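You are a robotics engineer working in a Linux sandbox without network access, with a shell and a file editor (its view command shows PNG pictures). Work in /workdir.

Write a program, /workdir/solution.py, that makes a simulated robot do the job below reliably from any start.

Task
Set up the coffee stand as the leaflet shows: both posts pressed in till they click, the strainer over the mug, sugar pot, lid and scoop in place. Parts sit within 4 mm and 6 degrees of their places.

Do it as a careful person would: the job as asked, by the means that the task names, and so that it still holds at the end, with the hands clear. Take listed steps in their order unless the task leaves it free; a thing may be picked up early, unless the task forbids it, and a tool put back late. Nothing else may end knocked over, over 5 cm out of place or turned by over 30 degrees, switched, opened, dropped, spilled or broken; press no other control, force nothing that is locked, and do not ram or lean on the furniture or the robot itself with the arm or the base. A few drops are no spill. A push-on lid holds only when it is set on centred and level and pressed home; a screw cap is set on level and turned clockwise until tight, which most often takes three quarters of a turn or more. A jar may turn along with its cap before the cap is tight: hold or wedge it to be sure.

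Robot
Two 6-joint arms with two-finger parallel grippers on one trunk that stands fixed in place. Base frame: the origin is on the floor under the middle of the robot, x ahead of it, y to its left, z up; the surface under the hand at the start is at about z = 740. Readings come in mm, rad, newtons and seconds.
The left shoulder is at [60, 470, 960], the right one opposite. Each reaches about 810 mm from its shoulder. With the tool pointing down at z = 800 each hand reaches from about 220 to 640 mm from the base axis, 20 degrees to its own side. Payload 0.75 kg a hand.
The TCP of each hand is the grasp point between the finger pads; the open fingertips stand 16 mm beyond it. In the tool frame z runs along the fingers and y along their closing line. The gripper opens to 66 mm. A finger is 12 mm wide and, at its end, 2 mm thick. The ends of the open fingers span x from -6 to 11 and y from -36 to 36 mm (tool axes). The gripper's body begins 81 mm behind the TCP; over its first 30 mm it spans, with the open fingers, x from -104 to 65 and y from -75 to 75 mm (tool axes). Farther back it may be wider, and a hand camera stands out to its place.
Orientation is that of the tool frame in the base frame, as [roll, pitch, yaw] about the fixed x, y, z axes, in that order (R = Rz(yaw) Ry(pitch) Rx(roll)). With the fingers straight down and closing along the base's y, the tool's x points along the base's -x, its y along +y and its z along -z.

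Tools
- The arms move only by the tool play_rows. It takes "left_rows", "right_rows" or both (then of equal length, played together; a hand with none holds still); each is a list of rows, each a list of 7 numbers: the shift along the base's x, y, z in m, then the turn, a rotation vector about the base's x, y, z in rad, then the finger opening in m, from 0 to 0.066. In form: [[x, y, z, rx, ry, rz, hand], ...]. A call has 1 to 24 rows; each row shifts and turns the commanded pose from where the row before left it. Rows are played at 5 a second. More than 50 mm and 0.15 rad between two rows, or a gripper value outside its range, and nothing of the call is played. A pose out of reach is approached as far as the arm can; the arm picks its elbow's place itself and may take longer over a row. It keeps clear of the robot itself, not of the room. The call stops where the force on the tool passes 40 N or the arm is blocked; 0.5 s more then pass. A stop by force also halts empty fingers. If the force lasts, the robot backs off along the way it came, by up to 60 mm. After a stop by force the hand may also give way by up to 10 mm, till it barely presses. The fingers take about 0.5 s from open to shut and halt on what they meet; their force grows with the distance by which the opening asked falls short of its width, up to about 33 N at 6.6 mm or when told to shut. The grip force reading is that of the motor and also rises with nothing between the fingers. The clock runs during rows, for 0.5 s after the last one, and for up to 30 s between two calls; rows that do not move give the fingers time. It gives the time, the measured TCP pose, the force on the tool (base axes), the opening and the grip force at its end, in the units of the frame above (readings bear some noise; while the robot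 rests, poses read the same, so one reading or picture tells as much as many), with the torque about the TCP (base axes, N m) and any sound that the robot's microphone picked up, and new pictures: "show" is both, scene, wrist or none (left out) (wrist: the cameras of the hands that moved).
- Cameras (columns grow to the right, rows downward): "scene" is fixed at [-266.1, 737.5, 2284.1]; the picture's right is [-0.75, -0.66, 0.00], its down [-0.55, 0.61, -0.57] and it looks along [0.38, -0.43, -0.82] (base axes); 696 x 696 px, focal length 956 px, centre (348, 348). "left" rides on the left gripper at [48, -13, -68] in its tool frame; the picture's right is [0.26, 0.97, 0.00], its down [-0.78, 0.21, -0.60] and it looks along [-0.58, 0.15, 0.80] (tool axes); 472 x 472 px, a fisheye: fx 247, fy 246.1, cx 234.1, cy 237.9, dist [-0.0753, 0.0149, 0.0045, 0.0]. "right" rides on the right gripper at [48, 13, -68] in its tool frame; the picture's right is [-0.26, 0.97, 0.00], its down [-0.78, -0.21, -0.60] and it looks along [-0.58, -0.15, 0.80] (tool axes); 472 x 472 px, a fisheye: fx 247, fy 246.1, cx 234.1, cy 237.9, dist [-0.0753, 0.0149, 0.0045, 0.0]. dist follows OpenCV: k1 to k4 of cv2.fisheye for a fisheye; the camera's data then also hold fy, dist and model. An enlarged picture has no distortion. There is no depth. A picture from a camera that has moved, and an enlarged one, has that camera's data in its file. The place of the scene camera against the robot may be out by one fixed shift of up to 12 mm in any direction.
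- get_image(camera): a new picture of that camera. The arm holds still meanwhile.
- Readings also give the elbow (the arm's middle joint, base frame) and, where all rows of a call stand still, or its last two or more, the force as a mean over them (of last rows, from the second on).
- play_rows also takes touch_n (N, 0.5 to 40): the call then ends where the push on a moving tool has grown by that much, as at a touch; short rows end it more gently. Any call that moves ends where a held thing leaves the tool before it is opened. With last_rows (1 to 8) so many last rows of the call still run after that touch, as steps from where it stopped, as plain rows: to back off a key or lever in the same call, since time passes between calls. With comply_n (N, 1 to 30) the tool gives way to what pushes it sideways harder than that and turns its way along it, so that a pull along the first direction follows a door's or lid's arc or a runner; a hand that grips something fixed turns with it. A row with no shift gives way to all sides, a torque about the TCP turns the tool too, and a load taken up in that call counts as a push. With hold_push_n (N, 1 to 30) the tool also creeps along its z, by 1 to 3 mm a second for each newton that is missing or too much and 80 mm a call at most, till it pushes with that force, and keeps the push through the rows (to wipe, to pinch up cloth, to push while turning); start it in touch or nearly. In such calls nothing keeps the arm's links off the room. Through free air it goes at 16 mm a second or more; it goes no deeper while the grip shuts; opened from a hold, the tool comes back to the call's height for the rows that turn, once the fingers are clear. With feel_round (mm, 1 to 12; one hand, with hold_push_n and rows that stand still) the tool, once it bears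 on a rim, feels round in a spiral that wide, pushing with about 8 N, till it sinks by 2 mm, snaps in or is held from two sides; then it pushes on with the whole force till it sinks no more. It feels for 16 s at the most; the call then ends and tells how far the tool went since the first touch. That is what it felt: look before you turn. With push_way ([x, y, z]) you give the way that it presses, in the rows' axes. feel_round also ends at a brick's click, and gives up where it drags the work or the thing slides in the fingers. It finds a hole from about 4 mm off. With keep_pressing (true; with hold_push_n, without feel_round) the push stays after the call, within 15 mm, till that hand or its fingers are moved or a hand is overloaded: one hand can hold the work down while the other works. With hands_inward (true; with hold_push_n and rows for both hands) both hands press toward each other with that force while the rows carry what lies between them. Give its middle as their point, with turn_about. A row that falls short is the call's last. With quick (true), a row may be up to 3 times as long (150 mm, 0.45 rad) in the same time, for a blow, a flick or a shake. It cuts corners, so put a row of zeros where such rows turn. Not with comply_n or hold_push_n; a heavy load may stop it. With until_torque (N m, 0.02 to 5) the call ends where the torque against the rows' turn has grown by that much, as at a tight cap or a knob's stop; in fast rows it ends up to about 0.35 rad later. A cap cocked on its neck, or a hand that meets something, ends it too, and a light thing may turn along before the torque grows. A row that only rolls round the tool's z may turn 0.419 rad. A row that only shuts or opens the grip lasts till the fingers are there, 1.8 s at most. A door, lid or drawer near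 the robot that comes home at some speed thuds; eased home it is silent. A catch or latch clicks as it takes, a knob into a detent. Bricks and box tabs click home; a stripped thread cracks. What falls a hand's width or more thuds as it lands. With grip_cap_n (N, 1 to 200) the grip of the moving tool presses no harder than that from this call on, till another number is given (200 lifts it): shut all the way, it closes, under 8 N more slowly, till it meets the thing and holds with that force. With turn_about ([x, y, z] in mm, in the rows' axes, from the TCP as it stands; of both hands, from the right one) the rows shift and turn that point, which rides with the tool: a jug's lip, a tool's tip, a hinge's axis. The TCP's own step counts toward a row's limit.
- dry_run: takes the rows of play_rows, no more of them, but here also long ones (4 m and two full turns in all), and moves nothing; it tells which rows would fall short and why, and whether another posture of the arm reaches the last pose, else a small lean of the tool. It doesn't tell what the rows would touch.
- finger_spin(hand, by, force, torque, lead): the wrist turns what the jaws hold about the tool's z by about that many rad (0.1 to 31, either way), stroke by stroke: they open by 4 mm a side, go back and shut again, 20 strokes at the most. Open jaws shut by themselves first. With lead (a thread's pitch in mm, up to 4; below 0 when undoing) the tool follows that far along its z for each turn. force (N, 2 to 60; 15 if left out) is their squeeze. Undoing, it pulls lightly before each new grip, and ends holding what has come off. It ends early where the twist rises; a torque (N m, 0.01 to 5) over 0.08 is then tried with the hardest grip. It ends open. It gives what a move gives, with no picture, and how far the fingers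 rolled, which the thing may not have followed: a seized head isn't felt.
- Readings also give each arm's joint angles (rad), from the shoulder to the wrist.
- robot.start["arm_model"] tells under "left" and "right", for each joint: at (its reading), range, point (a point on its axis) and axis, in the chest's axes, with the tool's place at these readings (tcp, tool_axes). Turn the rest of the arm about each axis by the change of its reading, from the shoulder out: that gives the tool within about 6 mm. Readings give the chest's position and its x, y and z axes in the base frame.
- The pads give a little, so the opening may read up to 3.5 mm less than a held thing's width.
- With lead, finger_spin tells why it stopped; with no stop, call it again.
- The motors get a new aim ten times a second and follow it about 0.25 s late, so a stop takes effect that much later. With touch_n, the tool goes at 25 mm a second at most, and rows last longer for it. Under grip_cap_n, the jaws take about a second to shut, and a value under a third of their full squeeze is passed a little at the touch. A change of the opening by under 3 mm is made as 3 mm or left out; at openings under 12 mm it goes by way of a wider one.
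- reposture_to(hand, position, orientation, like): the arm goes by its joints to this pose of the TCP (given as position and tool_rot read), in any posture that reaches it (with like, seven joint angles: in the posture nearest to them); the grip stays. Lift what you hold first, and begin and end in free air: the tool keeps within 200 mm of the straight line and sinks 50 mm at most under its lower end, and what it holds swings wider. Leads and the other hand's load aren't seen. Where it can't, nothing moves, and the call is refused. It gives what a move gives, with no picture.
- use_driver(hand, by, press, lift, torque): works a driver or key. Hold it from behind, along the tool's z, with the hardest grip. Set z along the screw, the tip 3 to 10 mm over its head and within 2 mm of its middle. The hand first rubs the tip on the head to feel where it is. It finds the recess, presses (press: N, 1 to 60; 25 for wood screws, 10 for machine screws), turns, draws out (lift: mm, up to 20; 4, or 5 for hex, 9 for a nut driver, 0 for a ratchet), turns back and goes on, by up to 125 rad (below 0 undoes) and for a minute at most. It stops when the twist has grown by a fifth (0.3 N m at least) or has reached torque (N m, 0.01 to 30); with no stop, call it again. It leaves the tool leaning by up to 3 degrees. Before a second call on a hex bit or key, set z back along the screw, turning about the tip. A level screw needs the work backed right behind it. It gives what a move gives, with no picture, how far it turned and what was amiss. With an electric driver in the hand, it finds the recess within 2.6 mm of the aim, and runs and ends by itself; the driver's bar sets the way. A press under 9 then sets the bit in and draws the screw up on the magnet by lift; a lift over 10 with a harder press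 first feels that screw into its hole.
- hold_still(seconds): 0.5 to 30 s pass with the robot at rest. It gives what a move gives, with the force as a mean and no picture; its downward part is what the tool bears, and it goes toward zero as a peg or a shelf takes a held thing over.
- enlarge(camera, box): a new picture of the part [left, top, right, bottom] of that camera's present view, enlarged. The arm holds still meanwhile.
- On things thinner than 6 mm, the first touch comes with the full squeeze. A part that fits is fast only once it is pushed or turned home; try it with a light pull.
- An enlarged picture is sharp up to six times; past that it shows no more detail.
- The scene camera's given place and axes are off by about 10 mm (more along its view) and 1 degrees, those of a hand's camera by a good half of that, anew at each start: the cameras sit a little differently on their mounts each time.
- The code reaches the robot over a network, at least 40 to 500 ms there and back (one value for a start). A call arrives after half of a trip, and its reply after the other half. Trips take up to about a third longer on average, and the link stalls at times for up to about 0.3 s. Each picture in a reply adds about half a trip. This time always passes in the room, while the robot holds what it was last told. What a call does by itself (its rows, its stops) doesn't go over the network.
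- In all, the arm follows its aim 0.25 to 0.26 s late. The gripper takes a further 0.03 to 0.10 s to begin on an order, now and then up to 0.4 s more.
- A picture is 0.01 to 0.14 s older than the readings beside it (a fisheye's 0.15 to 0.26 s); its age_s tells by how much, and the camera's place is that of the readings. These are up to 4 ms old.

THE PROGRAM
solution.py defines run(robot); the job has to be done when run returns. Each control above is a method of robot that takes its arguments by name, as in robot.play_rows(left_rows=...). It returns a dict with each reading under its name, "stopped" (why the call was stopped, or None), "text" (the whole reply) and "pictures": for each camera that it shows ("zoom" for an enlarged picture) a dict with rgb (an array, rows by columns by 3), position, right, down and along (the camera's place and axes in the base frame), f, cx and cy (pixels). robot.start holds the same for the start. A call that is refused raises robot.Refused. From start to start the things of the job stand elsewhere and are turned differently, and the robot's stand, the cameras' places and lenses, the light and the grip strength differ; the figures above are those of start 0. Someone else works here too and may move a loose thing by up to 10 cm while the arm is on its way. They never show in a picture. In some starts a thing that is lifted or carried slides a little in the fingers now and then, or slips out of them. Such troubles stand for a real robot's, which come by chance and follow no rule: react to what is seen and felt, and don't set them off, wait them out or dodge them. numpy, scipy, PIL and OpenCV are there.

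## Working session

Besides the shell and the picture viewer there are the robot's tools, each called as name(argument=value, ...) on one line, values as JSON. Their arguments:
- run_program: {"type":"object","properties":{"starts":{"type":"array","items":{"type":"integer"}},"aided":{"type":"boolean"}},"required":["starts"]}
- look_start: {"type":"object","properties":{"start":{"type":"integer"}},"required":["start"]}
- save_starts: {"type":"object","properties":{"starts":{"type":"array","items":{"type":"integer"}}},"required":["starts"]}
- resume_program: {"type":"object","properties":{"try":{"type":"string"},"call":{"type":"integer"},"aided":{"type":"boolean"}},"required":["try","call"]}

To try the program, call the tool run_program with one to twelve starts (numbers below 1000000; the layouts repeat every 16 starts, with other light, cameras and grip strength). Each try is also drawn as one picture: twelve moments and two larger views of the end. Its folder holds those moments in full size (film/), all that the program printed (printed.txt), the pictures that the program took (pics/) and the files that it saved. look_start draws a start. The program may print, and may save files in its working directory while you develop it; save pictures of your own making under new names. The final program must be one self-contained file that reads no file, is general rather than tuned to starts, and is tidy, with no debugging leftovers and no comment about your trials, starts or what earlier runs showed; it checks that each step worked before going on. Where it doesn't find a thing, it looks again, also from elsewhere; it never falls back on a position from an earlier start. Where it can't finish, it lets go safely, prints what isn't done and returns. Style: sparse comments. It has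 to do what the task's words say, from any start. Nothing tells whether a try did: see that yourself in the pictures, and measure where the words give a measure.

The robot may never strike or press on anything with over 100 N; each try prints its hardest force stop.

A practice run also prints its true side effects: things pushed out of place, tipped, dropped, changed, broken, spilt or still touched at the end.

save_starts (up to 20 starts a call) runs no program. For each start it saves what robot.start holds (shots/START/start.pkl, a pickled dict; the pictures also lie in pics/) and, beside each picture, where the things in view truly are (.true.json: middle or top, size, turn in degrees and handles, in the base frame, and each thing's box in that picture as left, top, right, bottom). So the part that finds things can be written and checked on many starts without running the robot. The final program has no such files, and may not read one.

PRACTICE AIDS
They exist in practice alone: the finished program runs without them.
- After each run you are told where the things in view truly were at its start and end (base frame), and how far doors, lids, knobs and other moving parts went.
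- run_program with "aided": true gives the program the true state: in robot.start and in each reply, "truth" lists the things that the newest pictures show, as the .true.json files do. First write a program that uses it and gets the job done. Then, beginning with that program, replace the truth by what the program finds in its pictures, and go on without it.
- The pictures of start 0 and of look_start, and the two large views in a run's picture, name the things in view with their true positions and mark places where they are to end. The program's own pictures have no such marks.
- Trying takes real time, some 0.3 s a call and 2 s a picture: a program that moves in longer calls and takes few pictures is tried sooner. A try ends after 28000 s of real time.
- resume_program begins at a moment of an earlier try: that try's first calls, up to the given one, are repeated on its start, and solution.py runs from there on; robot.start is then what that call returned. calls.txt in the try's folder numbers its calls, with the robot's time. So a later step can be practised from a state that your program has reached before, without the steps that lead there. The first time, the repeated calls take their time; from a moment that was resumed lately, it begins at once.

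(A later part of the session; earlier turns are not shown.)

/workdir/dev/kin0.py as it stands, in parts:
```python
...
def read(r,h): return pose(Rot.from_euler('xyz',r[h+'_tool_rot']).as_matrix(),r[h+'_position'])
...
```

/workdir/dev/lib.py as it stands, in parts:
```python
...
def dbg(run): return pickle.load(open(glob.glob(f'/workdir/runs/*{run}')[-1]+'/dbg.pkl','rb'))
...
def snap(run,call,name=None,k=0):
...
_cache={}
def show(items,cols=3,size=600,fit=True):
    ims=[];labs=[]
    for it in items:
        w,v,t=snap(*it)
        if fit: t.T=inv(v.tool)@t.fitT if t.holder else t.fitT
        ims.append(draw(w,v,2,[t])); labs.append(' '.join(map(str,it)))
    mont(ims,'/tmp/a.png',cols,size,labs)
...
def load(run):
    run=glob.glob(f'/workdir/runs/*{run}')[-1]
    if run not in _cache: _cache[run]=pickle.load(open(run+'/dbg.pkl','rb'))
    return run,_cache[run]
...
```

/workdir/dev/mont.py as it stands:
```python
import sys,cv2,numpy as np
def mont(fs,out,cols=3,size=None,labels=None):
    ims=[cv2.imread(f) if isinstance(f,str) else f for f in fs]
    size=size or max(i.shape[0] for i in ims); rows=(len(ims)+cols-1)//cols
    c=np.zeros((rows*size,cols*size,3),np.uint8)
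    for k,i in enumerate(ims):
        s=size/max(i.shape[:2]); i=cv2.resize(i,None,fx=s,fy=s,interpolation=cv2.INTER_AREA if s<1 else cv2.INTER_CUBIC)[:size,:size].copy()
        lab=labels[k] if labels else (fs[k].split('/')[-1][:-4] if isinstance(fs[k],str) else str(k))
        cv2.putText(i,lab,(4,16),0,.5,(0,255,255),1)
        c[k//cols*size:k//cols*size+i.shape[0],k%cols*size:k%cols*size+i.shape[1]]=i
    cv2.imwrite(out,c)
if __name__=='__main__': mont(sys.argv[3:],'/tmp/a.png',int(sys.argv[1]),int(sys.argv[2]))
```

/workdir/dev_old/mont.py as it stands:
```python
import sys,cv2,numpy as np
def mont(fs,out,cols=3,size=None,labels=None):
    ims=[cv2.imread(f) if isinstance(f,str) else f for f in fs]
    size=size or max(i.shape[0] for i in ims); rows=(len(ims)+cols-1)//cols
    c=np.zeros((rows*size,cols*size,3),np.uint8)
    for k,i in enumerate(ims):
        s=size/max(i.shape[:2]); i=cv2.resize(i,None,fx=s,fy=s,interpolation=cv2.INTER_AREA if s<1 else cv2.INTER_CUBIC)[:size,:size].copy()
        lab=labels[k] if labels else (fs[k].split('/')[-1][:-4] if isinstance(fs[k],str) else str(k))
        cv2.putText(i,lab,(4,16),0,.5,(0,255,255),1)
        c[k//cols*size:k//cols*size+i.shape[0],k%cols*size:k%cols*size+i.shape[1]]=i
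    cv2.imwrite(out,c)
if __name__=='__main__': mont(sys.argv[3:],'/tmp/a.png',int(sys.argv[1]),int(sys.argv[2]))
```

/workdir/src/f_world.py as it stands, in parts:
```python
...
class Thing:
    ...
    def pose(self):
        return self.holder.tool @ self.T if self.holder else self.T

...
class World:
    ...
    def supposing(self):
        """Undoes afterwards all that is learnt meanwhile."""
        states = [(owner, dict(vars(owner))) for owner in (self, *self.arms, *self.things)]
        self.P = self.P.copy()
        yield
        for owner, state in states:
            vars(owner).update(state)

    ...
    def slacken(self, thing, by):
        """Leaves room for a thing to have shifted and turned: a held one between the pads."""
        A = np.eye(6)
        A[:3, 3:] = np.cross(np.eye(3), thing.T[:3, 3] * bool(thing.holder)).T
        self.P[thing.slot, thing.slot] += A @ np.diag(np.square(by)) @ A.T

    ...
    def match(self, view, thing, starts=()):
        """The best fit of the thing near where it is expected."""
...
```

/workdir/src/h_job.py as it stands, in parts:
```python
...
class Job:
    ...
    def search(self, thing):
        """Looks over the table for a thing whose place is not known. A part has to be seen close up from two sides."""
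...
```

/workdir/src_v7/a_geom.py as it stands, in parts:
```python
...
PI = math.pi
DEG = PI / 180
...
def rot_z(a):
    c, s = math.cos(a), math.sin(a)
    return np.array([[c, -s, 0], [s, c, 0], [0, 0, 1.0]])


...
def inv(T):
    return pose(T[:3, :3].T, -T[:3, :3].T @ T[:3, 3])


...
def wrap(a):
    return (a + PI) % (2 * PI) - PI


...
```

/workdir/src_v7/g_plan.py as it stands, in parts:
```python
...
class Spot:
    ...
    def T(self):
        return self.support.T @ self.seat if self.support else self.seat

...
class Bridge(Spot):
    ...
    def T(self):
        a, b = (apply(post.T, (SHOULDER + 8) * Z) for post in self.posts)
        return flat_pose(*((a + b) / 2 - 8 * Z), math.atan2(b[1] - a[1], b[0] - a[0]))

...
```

```bash
cd /workdir && cat dev/log.py; awk '$1>288 && $1<497' runs/019_start70/log.txt | grep -vE "see (base|block|post|mug|pot|lid|yoke|rest|strainer)|settle|stair" | cut -c1-210; awk '$1>753' runs/019_start70/log.txt | grep -E "scoop" | cut -c1-210
```

```text
import sys,re,glob
run=glob.glob(f'/workdir/runs/*{sys.argv[1]}')[-1]; t0=float(sys.argv[2]) if len(sys.argv)>2 else 0; t1=float(sys.argv[3]) if len(sys.argv)>3 else 1e9; lvl=int(sys.argv[4]) if len(sys.argv)>4 else 1
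first=None
for l in open(run+'/log.txt'):
    try: t=float(l.split()[0])
    except: print(l[:200].rstrip()); continue
    if not t0<=t<=t1: continue
    l=re.sub(r'\s+',' ',l).replace('[ ','[').replace(' ]',']').replace('-0. ','0 ').replace('. ',' ').replace('.]',']').replace(' [0.0s]','')
    if ' see ' in l:
        if lvl==0 or ' None q0.00' in l: continue
        m=re.search(r' d\[(.*?)\]\[(.*?)\]',l); d=[abs(float(x)) for x in m[1].split()]; a=[abs(float(x)) for x in m[2].split()]
        if lvl==1 and ('#26 ' in l or ' None ' in l or (' True ' in l and max(d)<1.5 and max(a[:2])<1.5)): continue
    if lvl<2 and (' settle ' in l or '#26 ' in l): continue
    print(l[:190])
 301.0 #172    see scoop p172 True q0.87 c144 d[-1.4 -0.4  0.2][-0.  -0.1  0.1] err[ 2.2 -1.5  0.5] true[501.0, 380.0, 746.0] yaw125/-55 tilt90/90
 304.3 #174    see scoop p174 True q0.85 c171 d[-0.7  0.1  0.6][-0.1  0.1  0.1] err[ 1.9 -1.6  0.8] true[501.0, 380.0, 746.0] yaw125/-55 tilt90/90
 309.6 #177    see scoop p177 True q0.86 c180 d[-0.3 -0.2  0.7][-0.1 -0.1  0. ] err[ 1.6 -1.7  0.9] true[501.0, 380.0, 746.0] yaw125/-55 tilt90/90
 313.7 #179   at [-1.1  0.5 -0.8] [-4.5  1.2  2.9]
 315.6 #180   grip 0 -> 10.5 f[-4.7  1.1  3.6] [0.0s]
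 317.8 #182    see scoop* p182 True q0.88 c121 d[0.2 1.  1.2][-1.8 -1.3  0.5] err[ 1.8 -2.4  1.7] true[502.0, 381.0, 770.0] yaw126/-52 tilt89/90
 317.8 #182 PLAN scoop left cost5.6 w12 gc0.0 lean27>62 to block[578.5 193.2 747.6] [2.2s]
 331.4 #185    see scoop* p185 True q0.86 c67 d[-2.1  0.9 -1.4][-0.6  5.   0.5] err[-1.3 -5.  -0.3] true[583.0, 200.0, 856.0] yaw-45/131 tilt18/5
 331.4 #186    see scoop* p186 True q0.82 c53 d[-0.4 -0.4  0.2][-0.5  0.5  0.2] err[-1.1 -5.5 -0.1] true[583.0, 200.0, 856.0] yaw-45/131 tilt18/6
 334.5 #188    see scoop* p188 True q0.77 c42 d[-0.4 -0.4  0.1][-0.5  0.5  0.1] err[-0.7 -4.5 -1. ] true[580.0, 198.0, 825.0] yaw-46/130 tilt13/1
 338.5 #191    see scoop* p191 True q0.82 c55 d[-0.5 -0.5  0.2][-0.5  0.5  0.2] err[-0.9 -4.8 -0.1] true[579.0, 199.0, 817.0] yaw-46/131 tilt13/1
 342.6 #193 entry -1.6 [2. 1.] [-6.2  6.5  5.4]
 346.8 #196    see scoop* p196 True q0.78 c43 d[-0.2 -0.1  0. ][-0.2  0.3 -0. ] err[-1.6 -4.9 -0.7] true[581.0, 201.0, 825.0] yaw-46/131 tilt15/1
 350.8 #199    see scoop* p199 True q0.75 c38 d[-0.2 -0.2  0.1][-0.2  0.3  0.1] err[-0.7 -4.7  0.4] true[581.0, 199.0, 816.0] yaw-46/131 tilt14/2
 353.3 #200 entry -1.4 [ 0.8 -0.9] [-6.2  6.9  5.7]
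 357.0 #203    see scoop* p203 True q0.74 c42 d[-0.3 -0.2  0.1][-0.3  0.4 -0. ] err[-0.8 -4.1 -0.4] true[579.0, 196.0, 822.0] yaw-46/130 tilt13/1
 361.0 #206    see scoop* p206 True q0.78 c55 d[-0.4 -0.3  0.1][-0.4  0.6 -0.1] err[-1.  -4.8 -0.3] true[578.0, 200.0, 815.0] yaw-46/130 tilt13/2
 365.4 #208 entry -0.5 [-0.7 -1.9] [-5.5  6.   5.8]
 369.5 #211    see scoop* p211 True q0.78 c41 d[-0.3 -0.2  0.1][-0.3  0.3 -0. ] err[-1.4 -4.9  0.5] true[582.0, 200.0, 823.0] yaw-46/131 tilt13/1
 373.7 #214    see scoop* p214 True q0.78 c39 d[-0.2 -0.2  0. ][-0.2  0.3 -0. ] err[-0.8 -4.7  0.6] true[582.0, 201.0, 815.0] yaw-46/131 tilt13/2
 376.2 #215 entry -1.4 [2.8 0.6] [-5.3  5.8  5.4]
 380.0 #218    see scoop* p218 True q0.76 c41 d[-0.2 -0.2  0. ][-0.2  0.3 -0.1] err[-1.1 -4.3  0.3] true[579.0, 198.0, 822.0] yaw-46/130 tilt12/1
 384.0 #221    see scoop* p221 True q0.87 c40 d[-2.  -1.6 -1.6][-3.   3.7 -0.6] err[ 0.7 -3.  -1.9] true[580.0, 198.0, 818.0] yaw-46/130 tilt12/5
 387.9 #223 entry -2.9 [-0.7  1.2] [-5.1  6.2  5. ]
 391.0 #224 down -2.3 [-5.3  7.1  4.1]
 392.1 #226    see scoop* p226 True q0.81 c48 d[-0.4 -0.5  0.2][-0.1  0.1 -1.7] err[ 0.1 -2.8 -2.2] true[578.0, 197.0, 800.0] yaw-44/129 tilt7/0
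 392.1 #226 seen [ 0.1  0.7 -2.1 -0.2  0.2 -0.8]
 394.1 #227   grip 26 -> 25.5 f[ 1.5 -1.3 -1.3] [0.0s]
 397.0 #229    see scoop p229 True q0.88 c93 d[-0.  -0.5  0.8][-5.2  4.8  0.5] err[ 2.1 -1.8  3. ] true[580.0, 200.0, 797.0] yaw-43/130 tilt11/7
 397.0 #229 PLAN scoop left cost0.9 w30 gc0.3 lean28>35 to base[603.7 102.3 748.3] [0.1s]
 401.1 #232    see scoop p232 True q0.66 c73 d[-0.1 -0.3 -0.2][ 2.3 -1.7  0.5] err[ 0.3 -4.6  3.2] true[580.0, 200.0, 797.0] yaw-43/130 tilt11/4
 404.5 #234    see scoop p234 True q0.76 c123 d[-0.6 -0.6 -2.6][-0.1 -0.6  0.7] err[-0.3 -5.1  2.3] true[580.0, 200.0, 797.0] yaw-43/131 tilt11/4
 407.7 #236    see scoop p236 True q0.75 c144 d[ 0.4  0.5 -0.3][ 0.4 -0.4  0.6] err[-0.4 -5.1  2.2] true[580.0, 200.0, 797.0] yaw-43/131 tilt11/3
 413.7 #239   at [ 0.1  0.7 -1.1] [-4.9  3.2  1.4]
 415.6 #240   grip 0 -> 28.2 f[-6.5  5.   1. ] [0.0s]
 418.0 #242    see scoop* p242 True q0.84 c154 d[-0.5  0.1  0.4][-0.2  1.1  3.5] err[-2.  -5.7  3.1] true[582.0, 200.0, 825.0] yaw-43/135 tilt11/4
 418.0 #242 PLAN scoop left cost0.4 w30 gc0.0 lean31>35 to base[603.6 102.3 748.3] [0.0s]
 425.2 #245    see scoop* p245 True q0.92 c106 d[ 0.1 -0.  -0.2][ 0.2  0.1 -0. ] err[-1.1  2.   1.6] true[605.0, 99.0, 861.0] yaw-150/28 tilt7/0
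 425.2 #246    see scoop* p246 True q0.88 c129 d[ 0.   0.  -0.1][0.1 0.1 0.1] err[-1.2  1.9  1.3] true[605.0, 99.0, 861.0] yaw-150/28 tilt7/1
 428.4 #248    see scoop* p248 True q0.90 c125 d[ 0.   0.1 -0.1][0.1 0.  0.4] err[-0.6  2.7  0.7] true[604.0, 100.0, 824.0] yaw-150/29 tilt7/0
 432.2 #251    see scoop* p251 True q0.91 c123 d[ 0.   0.1 -0. ][ 0.1 -0.   0.4] err[-0.7  2.6  0.7] true[605.0, 99.0, 817.0] yaw-150/29 tilt7/0
 436.1 #253 entry -1.2 [ 1.2 -0.3] [-4.9  2.7  2.6]
 438.4 #255    see scoop* p255 True q0.93 c125 d[-0.2  0.5 -0.1][0.3 0.1 0.3] err[-0.5  1.6  1.2] true[604.0, 100.0, 824.0] yaw-150/29 tilt7/1
 442.5 #258    see scoop* p258 True q0.91 c126 d[-0.1  0.2 -0. ][0.2 0.1 0.2] err[-0.3  2.4  1.1] true[604.0, 99.0, 821.0] yaw-150/29 tilt7/1
 446.7 #260 entry -6.4 [-1.2  0.7] [-7.9  4.5  1.5]
 448.7 #261 down 1.1 [ 2.6 -1.3  6. ]
 449.8 #263    see scoop* p263 True q0.89 c101 d[0.  0.1 0. ][ 0.1 -0.   0.2] err[-0.8  2.3  1.1] true[603.0, 101.0, 800.0] yaw-151/29 tilt6/0
 449.8 #263 seen [-1.2  0.8  0.8 -0.2 -0.   0.5]
 451.9 #264   grip 46.0 -> 46.2 f[ 4.1 -1.5  0. ] [0.0s]
 454.8 #266    see scoop p266 True q0.82 c130 d[-1.1  2.4 -0.9][-1.2 -0.5 -0.2] err[-0.4  2.4 -0.6] true[601.0, 104.0, 800.0] yaw-149/29 tilt0/1
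 454.8 #266 PLAN scoop left cost1.0 w30 gc0.3 lean36>35 to base[603.4 102.3 748.2] [0.0s]
 457.5 #269    see scoop p269 True q0.71 c130 d[-0.4  0.4  0.1][ 0.7  0.1 -1.1] err[-0.8  2.6 -1.1] true[601.0, 104.0, 800.0] yaw-149/27 tilt0/1
 460.9 #271    see scoop p271 True q0.76 c177 d[-0.3  0.4  0.1][-0.2  0.   1.1] err[-1.   3.1 -1.1] true[601.0, 104.0, 800.0] yaw-149/28 tilt0/1
 464.0 #273    see scoop p273 True q0.78 c182 d[ 0.  -0.3 -0.7][0.2 0.2 1.7] err[-0.8  2.6 -1.4] true[601.0, 104.0, 800.0] yaw-149/30 tilt0/0
 468.6 #275   at [ 0.4 -0.1  0. ] [-7.6  4.5  1.6]
 470.5 #276   grip 0 -> 26.7 f[-5.2  3.5  2.2] [0.0s]
 473.0 #278    see scoop* p278 True q0.71 c206 d[ 0.9 -0.7  0.7][-0.5 -0.8  3.8] err[-0.7  2.6 -1. ] true[600.0, 102.0, 829.0] yaw-150/34 tilt0/1
 473.0 #278 PLAN scoop left cost0.6 w30 gc0.0 lean36>34 to base[603.2 102.8 747.7] [0.0s]
 475.9 #280    see scoop* p280 True q0.83 c110 d[-0.1  0.1  0.2][-0.1  0.   0.5] err[-1.   2.8  0.1] true[604.0, 100.0, 860.0] yaw-155/29 tilt1/0
 475.9 #281    see scoop* p281 True q0.81 c132 d[-0.1  0.1  0.1][-0.2 -0.   0.6] err[-1.2  3.   0.3] true[604.0, 100.0, 860.0] yaw-155/29 tilt1/0
 478.9 #283    see scoop* p283 True q0.90 c129 d[ 2.7 -4.7 -0. ][-3.2 -1.8  3.2] err[-0.5  1.8 -0.5] true[604.0, 100.0, 826.0] yaw-156/32 tilt2/4
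 483.1 #286    see scoop* p286 True q0.92 c128 d[ 0. -0.  0.][-0.  -0.   0.3] err[-0.1  1.  -0.2] true[602.0, 104.0, 818.0] yaw-156/32 tilt2/3
 485.6 #287 entry -6.1 [ 0.3 -0.7] [-10.6   5.1   0.2]
 488.7 #288 down 0.5 [-11.2   6.    2.1]
 489.8 #290    see scoop* p290 False q0.84 c113 d[0. 0. 0.][0. 0. 0.] err[ 1.2  1.5 -0.5] true[604.0, 101.0, 801.0] yaw-160/29 tilt6/0
 489.8 #290    see scoop* p290 True q0.92 c116 d[-1.5 -0.1  0.3][-0.1  0.9  0.5] err[ 0.5  1.4 -0.2] true[604.0, 101.0, 801.0] yaw-160/29 tilt6/1
 489.8 #290 seen [ 0.7 -0.3  0.9  0.   0.9  0.7]
 492.8 #291   grip 46.0 -> 45.6 f[-5.2  2.5 -0.7] [0.0s]
 495.7 #293    see scoop p293 True q0.51 c134 d[-0.7  0.7 -0.5][-1.1  0.4  0.2] err[ 2.3 -5.1 -0.6] true[601.0, 109.0, 800.0] yaw-162/29 tilt5/1
 495.7 #293 ===== scoop
 495.7 #293 PLAN post_a left cost0.7 w17.2 gc0.0 lean35>35 to base[565.4  41.5 749.8] [0.2s]
 763.7 #447    see scoop p447 True q0.67 c53 d[-0.6  0.3 -0.4][-0.6 -0.5  0.8] err[-0.  -0.8 -0.4] true[601.0, 105.0, 800.0] yaw-163/30 tilt0/1
 773.8 #451    see scoop p451 True q0.73 c47 d[ 0.6 -2.   0.3][ -0.1   0.  -10.2] err[ 0.6 -2.7 -0. ] true[601.0, 105.0, 800.0] yaw-163/20 tilt0/1
 773.8 #451 PLAN scoop left cost1.0 w12 gc0.0 lean40>39 to base[601.9 102.1 747.8] [0.0s]
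 784.3 #456    see scoop p456 True q0.74 c133 d[-1.2  3.3 -0. ][-1.4 -0.8 -0.7] err[-1.5  2.   0. ] true[601.0, 105.0, 800.0] yaw-163/19 tilt0/2
 788.1 #458    see scoop p458 True q0.81 c163 d[-0.7  1.4 -0.1][-0.7  0.2  6.7] err[-2.4  3.5  0.1] true[601.0, 105.0, 800.0] yaw-163/26 tilt0/3
 788.1 #458 SETBACK the scoop is in its place after all
 788.1 #458 ===== scoop
 792.5 #460    see scoop p460 True q0.67 c52 d[ 0.6 -1.8 -0.3][1.7 0.9 0.6] err[-0.9 -0.1 -0.3] true[601.0, 105.0, 800.0] yaw-163/26 tilt0/1
 802.5 #464    see scoop p464 True q0.66 c49 d[ 0.7 -1.6  0.1][ 0.2  0.  -3. ] err[-0.2 -1.8 -0.1] true[601.0, 105.0, 800.0] yaw-163/23 tilt0/1
```

```bash
cd /workdir && export OMP_NUM_THREADS=1 OPENBLAS_NUM_THREADS=1; awk '$1<302' runs/019_start70/log.txt | grep scoop | cut -c1-200; grep -h "see scoop p" runs/019_start*/log.txt | grep -c . ; for r in runs/019_start*/ runs/018_start*/; do echo $r $(grep "see scoop p" $r/log.txt | grep "tilt90" | sed -E 's/.* (p[0-9]+) (True|False|None) (q[0-9.]+) (c[0-9]+).* (yaw[-0-9/]+).*/\1:\3:\4:\5/' | head -7); done; python3 - <<'E'
exec(open('/workdir/dev/lib.py').read())
show([('019_start70',172,'scoop'),('019_start70',174,'scoop'),('019_start70',234,'scoop'),('019_start70',273,'scoop'),('019_start70',293,'scoop'),('019_start70',458,'scoop')])
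E
```

```text
  41.6 #26    see scoop p12 True q0.96 c44 d[-2.3 -4.3  7.3][ 0.3 -0.7 -0.1] err[ 4.6  0.4 -0.1] true[501.0, 380.0, 746.0] yaw125/-56 tilt90/90
  41.6 #26    see scoop p12 True q0.96 c44 d[-2.3 -4.3  7.3][ 0.3 -0.7 -0.1] err[ 4.6  0.4 -0.1] true[501.0, 380.0, 746.0] yaw125/-56 tilt90/90
  41.6 #26    see scoop p6 True q0.96 c45 d[-0.5 -0.6 -0.2][-0.  -0.   0.6] err[ 4.5 -0.7 -0.3] true[501.0, 380.0, 746.0] yaw125/-55 tilt90/90
  41.6 #26    see scoop p9 True q0.93 c41 d[-0.8 -0.5  0.2][ 0.1 -0.  -0.1] err[ 3.7 -1.2 -0.2] true[501.0, 380.0, 746.0] yaw125/-55 tilt90/90
  41.6 #26    see scoop p14 True q0.94 c35 d[0.2 0.3 0.4][-0.   0.1 -0. ] err[ 4.  -1.1  0.2] true[501.0, 380.0, 746.0] yaw125/-55 tilt90/90
  41.6 #26   find scoop True [0.7s]
 288.0 #168 PLAN scoop left cost6.3 w12 gc0.0 lean28>62 to block[577.8 192.7 747.7] [5.7s]
 301.0 #172    see scoop p172 True q0.87 c144 d[-1.4 -0.4  0.2][-0.  -0.1  0.1] err[ 2.2 -1.5  0.5] true[501.0, 380.0, 746.0] yaw125/-55 tilt90/90
272
runs/019_start65/ p12:q0.94:c42:yaw35/34 p12:q0.94:c42:yaw35/34 p6:q0.95:c32:yaw35/34 p9:q0.97:c30:yaw35/34 p14:q0.96:c19:yaw35/34 p120:q0.99:c112:yaw35/34 p122:q0.97:c136:yaw35/34
runs/019_start66/ p9:q0.97:c31:yaw163/163 p9:q0.97:c31:yaw163/163 p6:q0.00:c0:yaw163/163 p12:q0.98:c41:yaw163/163 p14:q0.98:c39:yaw163/163 p20:q0.00:c0:yaw163/163 p23:q0.98:c20:yaw163/163
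runs/019_start67/ p9:q0.96:c40:yaw172/173 p9:q0.96:c40:yaw172/173 p6:q0.95:c8:yaw172/173 p12:q0.95:c30:yaw172/173 p14:q0.88:c18:yaw172/173 p23:q0.00:c0:yaw172/173 p99:q0.96:c45:yaw172/173
runs/019_start68/ p12:q0.98:c37:yaw26/27 p12:q0.98:c37:yaw26/27 p9:q0.00:c0:yaw26/27 p14:q0.97:c29:yaw26/27 p17:q1.00:c29:yaw26/27 p20:q1.00:c17:yaw26/27 p23:q0.99:c40:yaw26/27
runs/019_start70/ p12:q0.96:c44:yaw125/-56 p12:q0.96:c44:yaw125/-56 p6:q0.96:c45:yaw125/-55 p9:q0.93:c41:yaw125/-55 p14:q0.94:c35:yaw125/-55 p172:q0.87:c144:yaw125/-55 p174:q0.85:c171:yaw125/-55
runs/019_start71/ p9:q0.98:c41:yaw-11/-10 p9:q0.98:c41:yaw-11/-10 p6:q0.87:c28:yaw-11/-10 p12:q0.98:c26:yaw-11/-10 p14:q0.98:c24:yaw-11/-10 p23:q0.00:c0:yaw-11/-10 p127:q0.99:c106:yaw-11/-10
runs/019_start72/ p12:q0.98:c42:yaw137/137 p12:q0.98:c42:yaw137/137 p9:q1.00:c4:yaw137/137 p14:q0.94:c39:yaw137/137 p20:q0.00:c0:yaw137/137 p23:q0.97:c41:yaw137/137 p25:q0.97:c22:yaw137/137
runs/019_start74/ p6:q0.99:c42:yaw-10/-10 p6:q0.99:c42:yaw-10/-10 p9:q0.98:c42:yaw-10/-10 p12:q1.00:c5:yaw-10/-10 p14:q0.99:c24:yaw-10/-10 p144:q0.99:c83:yaw-10/-11 p146:q1.00:c155:yaw-10/-11
runs/019_start76/ p8:q0.92:c46:yaw-146/-146 p8:q0.92:c46:yaw-146/-146 p5:q0.82:c4:yaw-146/-146 p11:q1.00:c30:yaw-146/-146 p13:q1.00:c24:yaw-146/-146 p22:q0.81:c16:yaw-146/-146 p116:q0.98:c38:yaw-146/-146
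runs/019_start77/ p12:q0.98:c37:yaw-172/-172 p12:q0.98:c37:yaw-172/-172 p6:q0.93:c33:yaw-172/-172 p9:q0.97:c42:yaw-172/-172 p220:q1.00:c118:yaw-172/-172 p222:q0.67:c169:yaw-172/-172 p224:q0.81:c143:yaw-172/-172
runs/019_start78/ p9:q0.91:c25:yaw171/171 p9:q0.91:c25:yaw171/171 p6:q0.96:c19:yaw171/171 p12:q0.95:c13:yaw171/172 p142:q1.00:c143:yaw171/171 p144:q0.81:c142:yaw171/171 p146:q0.88:c140:yaw171/171
runs/019_start79/ p6:q1.00:c32:yaw-99/-99 p6:q1.00:c32:yaw-99/-99 p9:q0.96:c21:yaw-99/-99 p12:q0.98:c41:yaw-99/-99 p14:q0.99:c42:yaw-99/-98 p23:q0.85:c12:yaw-99/-99 p25:q1.00:c26:yaw-99/-99
runs/018_start48/ p12:q0.97:c41:yaw5/5 p12:q0.97:c41:yaw5/5 p6:q0.00:c0:yaw5/5 p9:q0.99:c29:yaw5/5 p14:q0.87:c33:yaw5/6 p20:q0.00:c0:yaw5/6 p23:q0.99:c42:yaw5/5
runs/018_start53/ p12:q0.96:c39:yaw131/132 p12:q0.96:c39:yaw131/132 p6:q0.95:c32:yaw131/132 p9:q0.98:c14:yaw131/132 p14:q0.00:c0:yaw131/132 p28:q0.90:c12:yaw131/132 p122:q0.97:c107:yaw131/132
runs/018_start54/ p14:q0.98:c36:yaw125/-55 p14:q0.98:c36:yaw125/-55 p6:q0.95:c45:yaw125/-55 p9:q0.94:c44:yaw125/-55 p12:q0.83:c45:yaw125/-55 p149:q0.88:c136:yaw125/-55 p151:q0.83:c159:yaw125/-55
runs/018_start55/ p138:q1.00:c77:yaw-11/-10 p133:q1.00:c92:yaw-11/-10 p140:q0.97:c17:yaw-11/-10 p169:q0.98:c21:yaw-11/-10 p231:q0.99:c8:yaw-11/-10 p271:q0.00:c0:yaw-11/-10 p313:q0.97:c89:yaw-11/-10
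runs/018_start57/ p14:q0.99:c43:yaw79/-100 p14:q0.99:c43:yaw79/-100 p6:q0.97:c5:yaw79/-100 p9:q0.00:c0:yaw79/-100 p12:q0.94:c43:yaw79/-100 p20:q0.00:c0:yaw79/-100 p23:q0.94:c23:yaw79/-106
runs/018_start58/ p9:q0.99:c41:yaw-10/-10 p9:q0.99:c41:yaw-10/-10 p6:q0.99:c42:yaw-10/-10 p12:q0.00:c0:yaw-10/-10 p14:q1.00:c21:yaw-10/-10 p150:q0.98:c61:yaw-10/-11 p152:q0.99:c158:yaw-10/-11
runs/018_start59/ p14:q0.99:c43:yaw-144/-144 p14:q0.99:c43:yaw-144/-144 p6:q0.00:c0:yaw-144/-144 p9:q0.00:c0:yaw-144/-144 p12:q0.98:c18:yaw-144/-144 p23:q0.99:c41:yaw-144/-143 p25:q0.97:c43:yaw-144/-143
runs/018_start61/ p12:q0.98:c37:yaw-172/-172 p12:q0.98:c37:yaw-172/-172 p6:q0.92:c32:yaw-172/-172 p9:q0.96:c39:yaw-172/-172 p170:q1.00:c122:yaw-172/-172 p172:q0.75:c160:yaw-172/-173 p174:q0.84:c143:yaw-172/-173
```

View /tmp/a.png

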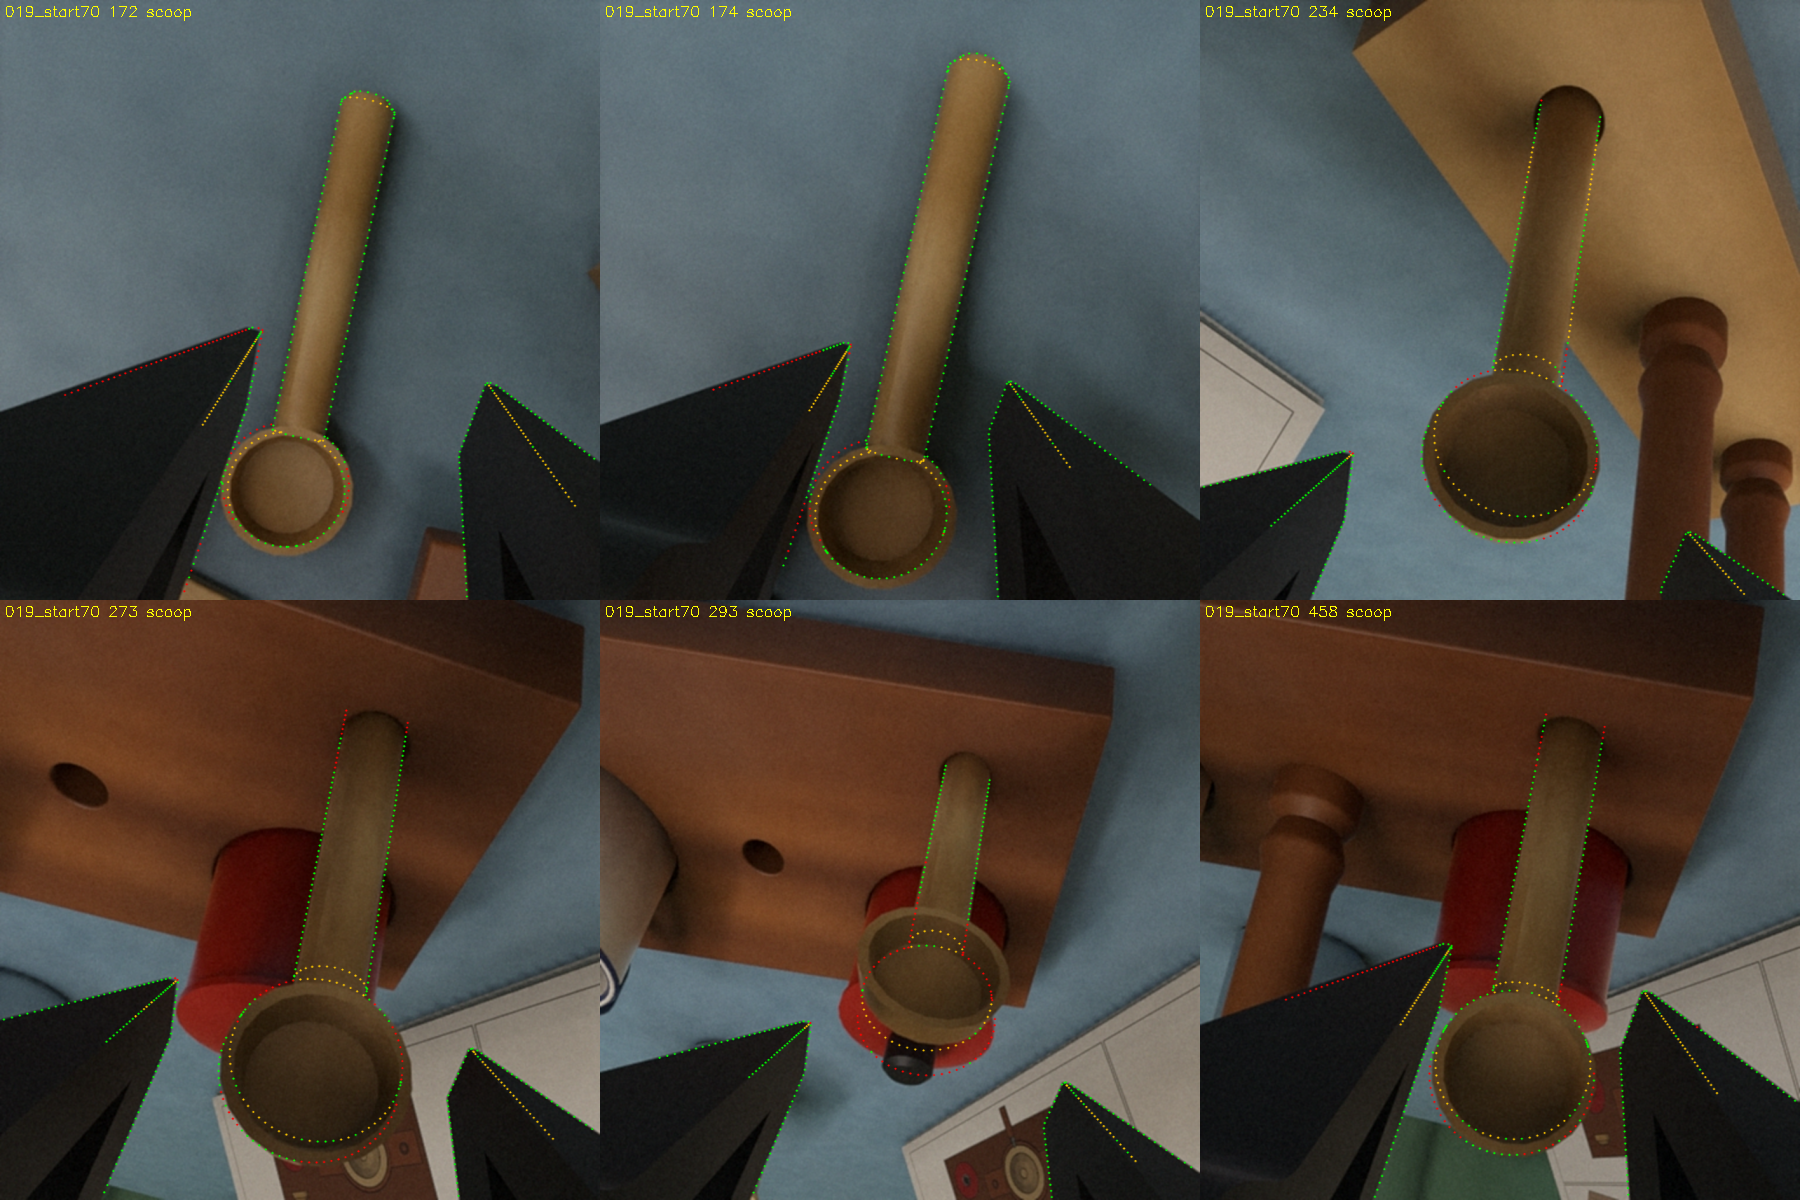

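```bash
cd /workdir && export OMP_NUM_THREADS=1 OPENBLAS_NUM_THREADS=1; cat > dev/t_flip.py <<'E'
exec(open('/workdir/dev/lib.py').read())
import re
runs=[r.split('/')[-1] for r in sorted(glob.glob('/workdir/runs/01[2-9]_start*')+glob.glob('/workdir/runs/02*_start*')) if os.path.isdir(r) and os.path.exists(r+'/dbg.pkl')]
out=[]
for run in eval(sys.argv[1]):
    S=load(run)[1]; lab={}
    for l in open(f'/workdir/runs/{run}/log.txt'):
        m=re.search(r'see scoop(\*?) p(\d+) (\w+) q([\d.]+) c(\d+).*yaw(-?\d+)/(-?\d+) tilt(\d+)/',l)
        if m and m[3]=='True' and int(m[5])>55: lab.setdefault(int(m[2]),(m[1],abs(wrap((int(m[6])-int(m[7]))*DEG))>PI/2,int(m[8])))
    calls=sorted(lab); free=[c for c in calls if not lab[c][0]][:9]; held=[c for c in calls if lab[c][0]][::5][:3]
    for call in free+held:
        try: w,v,t=snap(run,call,'scoop')
        except Exception as e: continue
        t.T=inv(v.tool)@t.fitT if t.holder else t.fitT; res=[]
        for flip in (lab[call][1],not lab[call][1]):
            with w.supposing():
                if flip: t.T=t.T@pose(rot_z(PI)); t.rest=None if t.rest is None else t.rest@pose(rot_z(PI))
                w.slacken(t,(2,2,2,.04,.04,.04)); f=w.match(v,t); res+=[f.quality,f.cover]
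        print(run,call,'held' if lab[call][0] else 'free','tilt',lab[call][2],'right %.2f %3.0f wrong %.2f %3.0f'%tuple(res),'d %.2f'%(res[0]-res[2]),'miss %.0f %.0f'%((1-res[0])*res[1],(1-res[2])*res[3]),'WAS WRONG'*lab[call][1],flush=True)
    _cache.clear()
E
python3 dev/t_flip.py "runs[-20:][::2]" > /tmp/o0 2>&1 & python3 dev/t_flip.py "runs[-20:][1::2]" > /tmp/o1 2>&1; wait; cat /tmp/o0 /tmp/o1 > /tmp/flip; wc -l /tmp/flip; grep -E "free tilt (90|89)" /tmp/flip | sort -k13,13n | head -25; echo; grep -vE "free tilt (90|89)" /tmp/flip | sort -k13,13n | head -25; echo; grep WRONG /tmp/flip
```

```text
202 /tmp/flip
019_start76 155 free tilt 90 right 0.16 152 wrong 0.17 152 d -0.00 miss 127 127 
019_start77 232 free tilt 90 right 0.07 121 wrong 0.07 123 d -0.00 miss 112 114 
019_start78 193 free tilt 90 right 0.02 129 wrong 0.02 141 d 0.01 miss 126 138 
018_start57 132 free tilt 90 right 1.00 119 wrong 0.96 111 d 0.04 miss 0 4 
019_start72 136 free tilt 90 right 1.00  73 wrong 0.96  71 d 0.04 miss 0 3 
019_start78 215 free tilt 90 right 0.91  99 wrong 0.87  97 d 0.04 miss 8 12 
018_start53 122 free tilt 90 right 0.96 108 wrong 0.91 115 d 0.05 miss 4 11 
019_start78 222 free tilt 90 right 0.98  83 wrong 0.93  82 d 0.05 miss 2 6 
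019_start70 172 free tilt 90 right 1.00 146 wrong 0.94 143 d 0.06 miss 0 9 WAS WRONG
019_start72 134 free tilt 90 right 1.00  88 wrong 0.94  90 d 0.06 miss 0 5 
019_start65 140 free tilt 90 right 0.97 132 wrong 0.89 138 d 0.07 miss 4 15 
018_start48 116 free tilt 90 right 0.98 135 wrong 0.90 143 d 0.08 miss 3 15 
018_start53 141 free tilt 90 right 0.99 102 wrong 0.92 106 d 0.08 miss 1 9 
018_start54 149 free tilt 90 right 1.00 144 wrong 0.92 142 d 0.08 miss 0 12 WAS WRONG
018_start57 150 free tilt 90 right 0.99 110 wrong 0.92 118 d 0.08 miss 1 10 
019_start67 229 free tilt 90 right 0.99 116 wrong 0.91 119 d 0.08 miss 1 11 
019_start79 142 free tilt 90 right 0.99 130 wrong 0.90 135 d 0.08 miss 2 13 
018_start55 341 free tilt 90 right 0.99 170 wrong 0.90 157 d 0.09 miss 1 15 
018_start57 155 free tilt 90 right 1.00 127 wrong 0.90 121 d 0.10 miss 0 12 
019_start72 141 free tilt 90 right 0.99  65 wrong 0.88  65 d 0.10 miss 1 8 
018_start48 137 free tilt 90 right 0.99 120 wrong 0.87 118 d 0.11 miss 1 15 
018_start53 124 free tilt 90 right 0.98 143 wrong 0.87 150 d 0.11 miss 3 20 
018_start53 126 free tilt 90 right 0.98 152 wrong 0.87 166 d 0.11 miss 3 22 
018_start54 151 free tilt 90 right 0.99 165 wrong 0.88 170 d 0.11 miss 1 21 WAS WRONG
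018_start57 134 free tilt 90 right 0.99 144 wrong 0.89 149 d 0.11 miss 1 17 

018_start55 352 held tilt 0 right 0.90  62 wrong 0.87  59 d 0.03 miss 6 7 
019_start67 245 held tilt 0 right 0.83  67 wrong 0.80  67 d 0.03 miss 11 14 
018_start53 132 held tilt 90 right 0.97  95 wrong 0.92 104 d 0.05 miss 3 8 
018_start57 184 free tilt 0 right 0.98  57 wrong 0.93  64 d 0.05 miss 1 5 
019_start65 164 free tilt 0 right 0.97  88 wrong 0.92  84 d 0.05 miss 3 7 
019_start67 261 held tilt 2 right 0.79  66 wrong 0.73  71 d 0.06 miss 14 19 
019_start70 232 free tilt 11 right 0.76  66 wrong 0.70  71 d 0.06 miss 16 21 WAS WRONG
018_start53 160 held tilt 0 right 0.87  56 wrong 0.80  52 d 0.07 miss 7 10 
018_start57 141 held tilt 90 right 0.97 101 wrong 0.90 102 d 0.07 miss 3 10 
019_start65 154 held tilt 1 right 0.95  64 wrong 0.88  63 d 0.07 miss 3 8 
019_start78 264 held tilt 90 right 0.98 103 wrong 0.91  99 d 0.07 miss 2 9 
018_start54 176 free tilt 0 right 0.97  72 wrong 0.89  76 d 0.08 miss 2 8 WAS WRONG
019_start70 248 held tilt 7 right 0.97 110 wrong 0.89 127 d 0.08 miss 4 14 WAS WRONG
019_start72 170 held tilt 90 right 0.99  98 wrong 0.91 103 d 0.08 miss 1 9 
019_start65 128 held tilt 90 right 0.92 119 wrong 0.84 124 d 0.09 miss 9 20 
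019_start70 229 free tilt 11 right 0.99  96 wrong 0.88  93 d 0.11 miss 1 11 WAS WRONG
019_start70 182 held tilt 89 right 0.99 116 wrong 0.87 120 d 0.12 miss 2 15 WAS WRONG
019_start79 157 held tilt 0 right 0.75  79 wrong 0.63  83 d 0.12 miss 20 31 
019_start66 168 held tilt 0 right 0.82 136 wrong 0.69 131 d 0.13 miss 24 40 
019_start67 268 free tilt 0 right 0.83  80 wrong 0.70  88 d 0.13 miss 14 26 
019_start68 153 held tilt 90 right 0.98 123 wrong 0.85 131 d 0.13 miss 2 19 
019_start71 179 free tilt 0 right 0.87  87 wrong 0.74  85 d 0.13 miss 11 22 
019_start79 175 free tilt 0 right 0.78  91 wrong 0.65  98 d 0.13 miss 20 34 
018_start54 204 held tilt 0 right 0.92  94 wrong 0.78 105 d 0.14 miss 8 23 
019_start70 234 free tilt 11 right 0.95 117 wrong 0.81 124 d 0.14 miss 6 24 WAS WRONG

018_start54 149 free tilt 90 right 1.00 144 wrong 0.92 142 d 0.08 miss 0 12 WAS WRONG
018_start54 151 free tilt 90 right 0.99 165 wrong 0.88 170 d 0.11 miss 1 21 WAS WRONG
018_start54 156 free tilt 90 right 0.99 182 wrong 0.86 177 d 0.12 miss 3 24 WAS WRONG
018_start54 176 free tilt 0 right 0.97  72 wrong 0.89  76 d 0.08 miss 2 8 WAS WRONG
018_start54 160 held tilt 90 right 0.98 111 wrong 0.84 116 d 0.15 miss 2 19 WAS WRONG
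019_start70 172 free tilt 90 right 1.00 146 wrong 0.94 143 d 0.06 miss 0 9 WAS WRONG
019_start70 174 free tilt 90 right 0.99 172 wrong 0.88 171 d 0.11 miss 2 21 WAS WRONG
019_start70 177 free tilt 90 right 0.98 194 wrong 0.81 183 d 0.17 miss 4 35 WAS WRONG
019_start70 229 free tilt 11 right 0.99  96 wrong 0.88  93 d 0.11 miss 1 11 WAS WRONG
019_start70 232 free tilt 11 right 0.76  66 wrong 0.70  71 d 0.06 miss 16 21 WAS WRONG
019_start70 234 free tilt 11 right 0.95 117 wrong 0.81 124 d 0.14 miss 6 24 WAS WRONG
019_start70 236 free tilt 11 right 0.94 126 wrong 0.74 145 d 0.20 miss 8 38 WAS WRONG
019_start70 266 free tilt 0 right 0.96 121 wrong 0.81 135 d 0.15 miss 5 26 WAS WRONG
019_start70 269 free tilt 0 right 0.98 125 wrong 0.68 126 d 0.31 miss 2 41 WAS WRONG
019_start70 182 held tilt 89 right 0.99 116 wrong 0.87 120 d 0.12 miss 2 15 WAS WRONG
019_start70 248 held tilt 7 right 0.97 110 wrong 0.89 127 d 0.08 miss 4 14 WAS WRONG
019_start70 278 held tilt 0 right 0.94 173 wrong 0.81 206 d 0.14 miss 10 40 WAS WRONG
```

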